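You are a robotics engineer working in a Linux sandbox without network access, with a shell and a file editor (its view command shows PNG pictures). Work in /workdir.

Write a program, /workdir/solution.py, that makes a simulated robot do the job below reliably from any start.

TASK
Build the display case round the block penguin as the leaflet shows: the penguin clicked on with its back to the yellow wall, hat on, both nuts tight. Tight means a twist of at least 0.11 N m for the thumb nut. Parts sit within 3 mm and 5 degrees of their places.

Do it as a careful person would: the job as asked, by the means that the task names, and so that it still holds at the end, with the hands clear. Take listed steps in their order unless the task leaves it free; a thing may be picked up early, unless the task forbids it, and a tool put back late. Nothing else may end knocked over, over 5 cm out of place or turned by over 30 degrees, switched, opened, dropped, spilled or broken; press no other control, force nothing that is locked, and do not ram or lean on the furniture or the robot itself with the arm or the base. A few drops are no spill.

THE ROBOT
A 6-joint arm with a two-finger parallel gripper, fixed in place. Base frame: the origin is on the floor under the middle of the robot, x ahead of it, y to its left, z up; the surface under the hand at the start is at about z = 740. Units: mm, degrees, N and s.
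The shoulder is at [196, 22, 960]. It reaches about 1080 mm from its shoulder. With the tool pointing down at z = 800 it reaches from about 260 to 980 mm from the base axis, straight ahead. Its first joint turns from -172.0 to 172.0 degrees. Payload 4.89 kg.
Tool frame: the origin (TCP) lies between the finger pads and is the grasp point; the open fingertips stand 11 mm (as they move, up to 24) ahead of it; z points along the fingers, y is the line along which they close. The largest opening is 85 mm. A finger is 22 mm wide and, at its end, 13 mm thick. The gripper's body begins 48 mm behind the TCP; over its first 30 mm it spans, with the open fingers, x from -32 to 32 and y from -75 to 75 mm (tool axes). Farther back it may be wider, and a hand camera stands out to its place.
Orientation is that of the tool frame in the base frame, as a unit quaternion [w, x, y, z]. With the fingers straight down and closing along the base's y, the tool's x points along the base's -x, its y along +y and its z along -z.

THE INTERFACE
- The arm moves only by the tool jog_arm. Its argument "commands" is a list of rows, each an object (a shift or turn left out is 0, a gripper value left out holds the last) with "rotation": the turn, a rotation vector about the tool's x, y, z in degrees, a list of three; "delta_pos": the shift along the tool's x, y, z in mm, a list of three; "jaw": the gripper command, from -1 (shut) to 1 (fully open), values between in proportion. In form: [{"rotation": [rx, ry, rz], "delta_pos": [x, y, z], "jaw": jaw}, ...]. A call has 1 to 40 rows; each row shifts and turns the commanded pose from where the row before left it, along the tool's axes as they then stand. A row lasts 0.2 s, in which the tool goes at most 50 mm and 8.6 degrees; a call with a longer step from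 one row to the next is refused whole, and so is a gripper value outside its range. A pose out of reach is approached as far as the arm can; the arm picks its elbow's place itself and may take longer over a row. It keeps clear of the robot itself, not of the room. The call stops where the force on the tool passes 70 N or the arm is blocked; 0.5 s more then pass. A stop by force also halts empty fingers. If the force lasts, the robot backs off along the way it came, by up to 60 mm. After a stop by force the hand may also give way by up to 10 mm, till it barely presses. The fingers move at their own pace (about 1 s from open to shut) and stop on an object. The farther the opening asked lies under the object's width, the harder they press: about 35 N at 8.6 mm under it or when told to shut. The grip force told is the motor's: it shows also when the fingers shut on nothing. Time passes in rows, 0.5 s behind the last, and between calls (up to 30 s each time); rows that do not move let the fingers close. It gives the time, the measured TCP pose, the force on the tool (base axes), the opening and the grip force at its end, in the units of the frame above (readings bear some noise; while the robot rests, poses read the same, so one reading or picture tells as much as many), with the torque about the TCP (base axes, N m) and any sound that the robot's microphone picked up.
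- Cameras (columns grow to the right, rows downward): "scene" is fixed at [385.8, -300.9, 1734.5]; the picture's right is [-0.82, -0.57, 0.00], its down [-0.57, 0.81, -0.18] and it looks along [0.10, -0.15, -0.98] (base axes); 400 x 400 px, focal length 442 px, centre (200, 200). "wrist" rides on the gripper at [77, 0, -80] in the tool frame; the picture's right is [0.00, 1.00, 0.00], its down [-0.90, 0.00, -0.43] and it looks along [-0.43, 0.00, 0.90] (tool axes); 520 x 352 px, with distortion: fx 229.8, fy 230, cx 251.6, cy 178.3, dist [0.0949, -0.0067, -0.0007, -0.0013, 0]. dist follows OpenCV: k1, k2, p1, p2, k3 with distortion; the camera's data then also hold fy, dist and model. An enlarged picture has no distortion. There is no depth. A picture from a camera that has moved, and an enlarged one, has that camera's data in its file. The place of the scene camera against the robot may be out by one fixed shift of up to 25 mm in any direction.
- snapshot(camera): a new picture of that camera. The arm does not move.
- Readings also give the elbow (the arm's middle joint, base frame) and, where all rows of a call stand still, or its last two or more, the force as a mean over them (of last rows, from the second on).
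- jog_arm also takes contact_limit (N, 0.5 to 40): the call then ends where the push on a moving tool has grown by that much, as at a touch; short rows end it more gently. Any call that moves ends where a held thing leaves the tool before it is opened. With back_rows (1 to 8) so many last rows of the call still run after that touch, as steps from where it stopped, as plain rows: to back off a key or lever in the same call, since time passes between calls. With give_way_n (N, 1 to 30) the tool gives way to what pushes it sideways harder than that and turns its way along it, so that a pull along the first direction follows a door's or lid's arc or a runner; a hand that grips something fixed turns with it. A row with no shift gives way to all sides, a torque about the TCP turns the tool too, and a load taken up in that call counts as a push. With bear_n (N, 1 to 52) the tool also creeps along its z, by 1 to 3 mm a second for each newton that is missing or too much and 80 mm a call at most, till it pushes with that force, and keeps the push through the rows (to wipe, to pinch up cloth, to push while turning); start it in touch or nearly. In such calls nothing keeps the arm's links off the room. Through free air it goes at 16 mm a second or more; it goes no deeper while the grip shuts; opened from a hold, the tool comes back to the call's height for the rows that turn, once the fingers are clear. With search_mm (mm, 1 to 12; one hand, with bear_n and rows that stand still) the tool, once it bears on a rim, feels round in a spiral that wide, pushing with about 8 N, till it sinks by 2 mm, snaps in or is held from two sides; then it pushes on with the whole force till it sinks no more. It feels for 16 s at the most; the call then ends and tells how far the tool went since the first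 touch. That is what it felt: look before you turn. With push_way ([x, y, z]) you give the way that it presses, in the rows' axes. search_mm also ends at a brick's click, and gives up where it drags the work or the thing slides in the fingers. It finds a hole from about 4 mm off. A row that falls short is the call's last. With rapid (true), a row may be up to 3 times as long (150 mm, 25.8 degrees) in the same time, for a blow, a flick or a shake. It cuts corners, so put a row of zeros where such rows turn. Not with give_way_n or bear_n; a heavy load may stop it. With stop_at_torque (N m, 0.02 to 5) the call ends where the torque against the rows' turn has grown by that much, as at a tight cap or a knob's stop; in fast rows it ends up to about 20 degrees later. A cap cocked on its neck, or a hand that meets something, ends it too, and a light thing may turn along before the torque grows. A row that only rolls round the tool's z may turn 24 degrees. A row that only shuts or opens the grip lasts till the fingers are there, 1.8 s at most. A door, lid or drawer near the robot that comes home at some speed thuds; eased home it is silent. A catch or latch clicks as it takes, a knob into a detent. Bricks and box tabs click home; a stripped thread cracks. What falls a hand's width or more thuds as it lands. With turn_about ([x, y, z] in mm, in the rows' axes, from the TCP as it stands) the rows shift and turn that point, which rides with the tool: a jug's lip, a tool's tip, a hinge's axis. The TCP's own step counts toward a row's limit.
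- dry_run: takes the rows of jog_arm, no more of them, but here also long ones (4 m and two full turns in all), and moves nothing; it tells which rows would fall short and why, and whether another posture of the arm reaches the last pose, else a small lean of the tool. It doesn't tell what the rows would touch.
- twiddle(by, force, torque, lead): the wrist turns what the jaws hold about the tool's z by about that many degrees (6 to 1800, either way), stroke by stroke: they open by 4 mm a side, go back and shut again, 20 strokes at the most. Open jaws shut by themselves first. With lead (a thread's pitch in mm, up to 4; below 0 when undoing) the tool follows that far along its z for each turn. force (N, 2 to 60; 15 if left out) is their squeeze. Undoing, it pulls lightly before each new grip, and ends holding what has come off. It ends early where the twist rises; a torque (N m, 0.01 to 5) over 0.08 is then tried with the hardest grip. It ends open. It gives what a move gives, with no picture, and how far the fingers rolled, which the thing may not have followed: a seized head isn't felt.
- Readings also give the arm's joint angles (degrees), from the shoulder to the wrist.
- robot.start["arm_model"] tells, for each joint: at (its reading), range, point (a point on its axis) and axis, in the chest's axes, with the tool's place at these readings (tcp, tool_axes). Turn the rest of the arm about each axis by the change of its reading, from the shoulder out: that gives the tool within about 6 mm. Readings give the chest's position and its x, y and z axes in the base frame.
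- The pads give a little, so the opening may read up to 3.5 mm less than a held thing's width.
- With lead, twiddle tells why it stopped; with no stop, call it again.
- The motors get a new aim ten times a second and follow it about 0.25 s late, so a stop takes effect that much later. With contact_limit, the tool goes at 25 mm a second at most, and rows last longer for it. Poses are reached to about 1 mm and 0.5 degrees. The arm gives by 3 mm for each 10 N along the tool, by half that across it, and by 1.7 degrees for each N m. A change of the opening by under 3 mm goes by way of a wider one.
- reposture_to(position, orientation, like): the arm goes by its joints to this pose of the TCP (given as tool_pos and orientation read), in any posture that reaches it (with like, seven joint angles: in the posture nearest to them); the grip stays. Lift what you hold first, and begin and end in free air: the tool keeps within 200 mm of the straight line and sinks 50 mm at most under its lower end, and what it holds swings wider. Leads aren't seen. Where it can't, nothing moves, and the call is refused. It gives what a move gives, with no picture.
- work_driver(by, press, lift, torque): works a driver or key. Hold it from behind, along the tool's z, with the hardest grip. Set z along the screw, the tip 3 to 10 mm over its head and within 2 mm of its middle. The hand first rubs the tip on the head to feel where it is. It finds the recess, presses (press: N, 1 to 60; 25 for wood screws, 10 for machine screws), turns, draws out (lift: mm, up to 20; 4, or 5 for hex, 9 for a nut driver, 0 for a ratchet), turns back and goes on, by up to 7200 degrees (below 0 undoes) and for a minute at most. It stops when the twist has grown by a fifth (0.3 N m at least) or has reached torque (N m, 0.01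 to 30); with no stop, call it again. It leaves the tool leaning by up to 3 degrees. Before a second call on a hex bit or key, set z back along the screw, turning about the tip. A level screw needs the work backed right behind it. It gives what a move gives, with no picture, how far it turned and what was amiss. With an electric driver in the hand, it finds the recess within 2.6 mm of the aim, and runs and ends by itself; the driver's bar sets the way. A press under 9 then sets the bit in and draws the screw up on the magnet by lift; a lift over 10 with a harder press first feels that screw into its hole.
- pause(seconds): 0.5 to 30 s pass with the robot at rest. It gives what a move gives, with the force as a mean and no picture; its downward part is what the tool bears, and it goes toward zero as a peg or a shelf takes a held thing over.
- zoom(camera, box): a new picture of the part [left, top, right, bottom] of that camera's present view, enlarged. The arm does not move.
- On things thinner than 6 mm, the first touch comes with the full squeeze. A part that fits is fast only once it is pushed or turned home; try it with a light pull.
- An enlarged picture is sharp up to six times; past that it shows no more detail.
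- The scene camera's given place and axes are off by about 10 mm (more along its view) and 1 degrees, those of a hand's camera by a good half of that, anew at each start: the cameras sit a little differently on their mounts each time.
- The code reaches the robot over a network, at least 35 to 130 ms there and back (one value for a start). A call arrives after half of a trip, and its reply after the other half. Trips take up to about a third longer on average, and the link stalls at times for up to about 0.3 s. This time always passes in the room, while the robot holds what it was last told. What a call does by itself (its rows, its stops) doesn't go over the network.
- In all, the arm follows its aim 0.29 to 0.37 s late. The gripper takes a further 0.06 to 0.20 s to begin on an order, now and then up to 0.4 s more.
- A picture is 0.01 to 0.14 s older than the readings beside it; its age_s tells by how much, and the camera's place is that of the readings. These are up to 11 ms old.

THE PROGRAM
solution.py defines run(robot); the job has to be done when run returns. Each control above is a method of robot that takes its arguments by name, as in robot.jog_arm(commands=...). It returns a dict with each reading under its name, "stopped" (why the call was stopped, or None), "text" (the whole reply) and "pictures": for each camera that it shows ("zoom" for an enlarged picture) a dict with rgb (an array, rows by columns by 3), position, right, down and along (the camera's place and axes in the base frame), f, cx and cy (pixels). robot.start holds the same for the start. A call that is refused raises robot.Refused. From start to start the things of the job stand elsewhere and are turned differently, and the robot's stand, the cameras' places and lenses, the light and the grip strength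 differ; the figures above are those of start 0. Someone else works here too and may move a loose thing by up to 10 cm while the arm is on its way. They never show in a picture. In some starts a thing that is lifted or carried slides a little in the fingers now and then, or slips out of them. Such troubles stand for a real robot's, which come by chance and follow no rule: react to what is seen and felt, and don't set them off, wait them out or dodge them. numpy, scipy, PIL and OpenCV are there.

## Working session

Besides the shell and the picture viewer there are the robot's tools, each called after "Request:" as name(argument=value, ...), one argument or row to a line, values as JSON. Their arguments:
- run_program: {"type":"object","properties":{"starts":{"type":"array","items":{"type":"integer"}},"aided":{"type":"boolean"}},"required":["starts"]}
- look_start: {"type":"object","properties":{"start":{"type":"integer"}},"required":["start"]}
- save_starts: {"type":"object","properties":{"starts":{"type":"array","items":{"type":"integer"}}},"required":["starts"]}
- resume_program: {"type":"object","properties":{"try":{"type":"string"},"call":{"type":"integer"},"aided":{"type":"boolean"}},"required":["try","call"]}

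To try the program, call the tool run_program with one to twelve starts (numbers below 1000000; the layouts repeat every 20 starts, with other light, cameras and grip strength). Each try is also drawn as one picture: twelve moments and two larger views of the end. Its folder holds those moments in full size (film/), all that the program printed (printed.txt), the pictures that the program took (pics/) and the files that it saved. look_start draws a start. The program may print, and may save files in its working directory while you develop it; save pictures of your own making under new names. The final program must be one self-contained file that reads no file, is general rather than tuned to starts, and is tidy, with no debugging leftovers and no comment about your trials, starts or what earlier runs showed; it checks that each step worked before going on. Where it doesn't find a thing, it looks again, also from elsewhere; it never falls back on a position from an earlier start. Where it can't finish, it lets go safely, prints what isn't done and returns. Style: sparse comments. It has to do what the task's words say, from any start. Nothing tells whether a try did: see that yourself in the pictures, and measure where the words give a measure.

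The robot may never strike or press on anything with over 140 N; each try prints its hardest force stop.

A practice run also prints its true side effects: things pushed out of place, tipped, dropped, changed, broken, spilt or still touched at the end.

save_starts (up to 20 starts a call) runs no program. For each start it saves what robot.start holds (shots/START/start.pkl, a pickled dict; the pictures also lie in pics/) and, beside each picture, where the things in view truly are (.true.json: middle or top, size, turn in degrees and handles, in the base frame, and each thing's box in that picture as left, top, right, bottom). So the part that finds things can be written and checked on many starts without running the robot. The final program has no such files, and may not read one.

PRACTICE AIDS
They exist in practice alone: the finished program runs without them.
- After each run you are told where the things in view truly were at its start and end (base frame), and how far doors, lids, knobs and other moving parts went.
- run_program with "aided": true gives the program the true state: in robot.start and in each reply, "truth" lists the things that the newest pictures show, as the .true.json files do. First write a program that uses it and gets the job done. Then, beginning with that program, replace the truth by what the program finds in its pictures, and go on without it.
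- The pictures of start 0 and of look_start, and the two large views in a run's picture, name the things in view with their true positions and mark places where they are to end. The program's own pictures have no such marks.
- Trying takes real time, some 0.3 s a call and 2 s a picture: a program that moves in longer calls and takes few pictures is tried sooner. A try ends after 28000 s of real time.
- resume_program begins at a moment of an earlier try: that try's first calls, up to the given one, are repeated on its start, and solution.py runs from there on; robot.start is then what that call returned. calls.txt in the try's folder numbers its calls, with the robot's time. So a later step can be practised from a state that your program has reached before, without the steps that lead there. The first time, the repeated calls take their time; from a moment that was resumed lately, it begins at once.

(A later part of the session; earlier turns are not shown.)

View /workdir/v/m2.png

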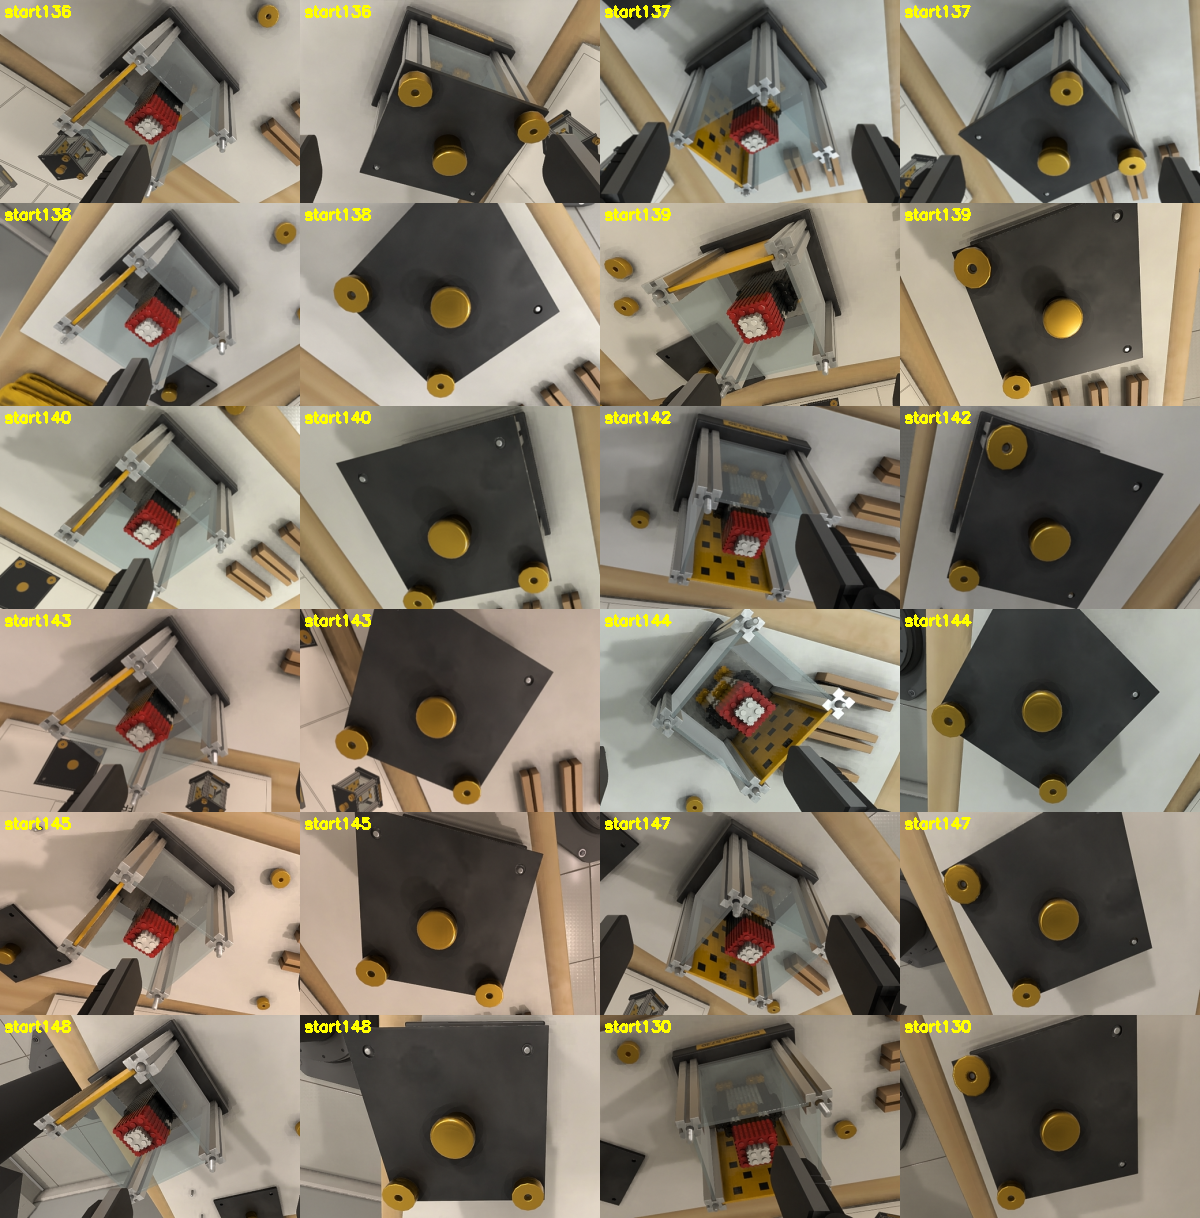

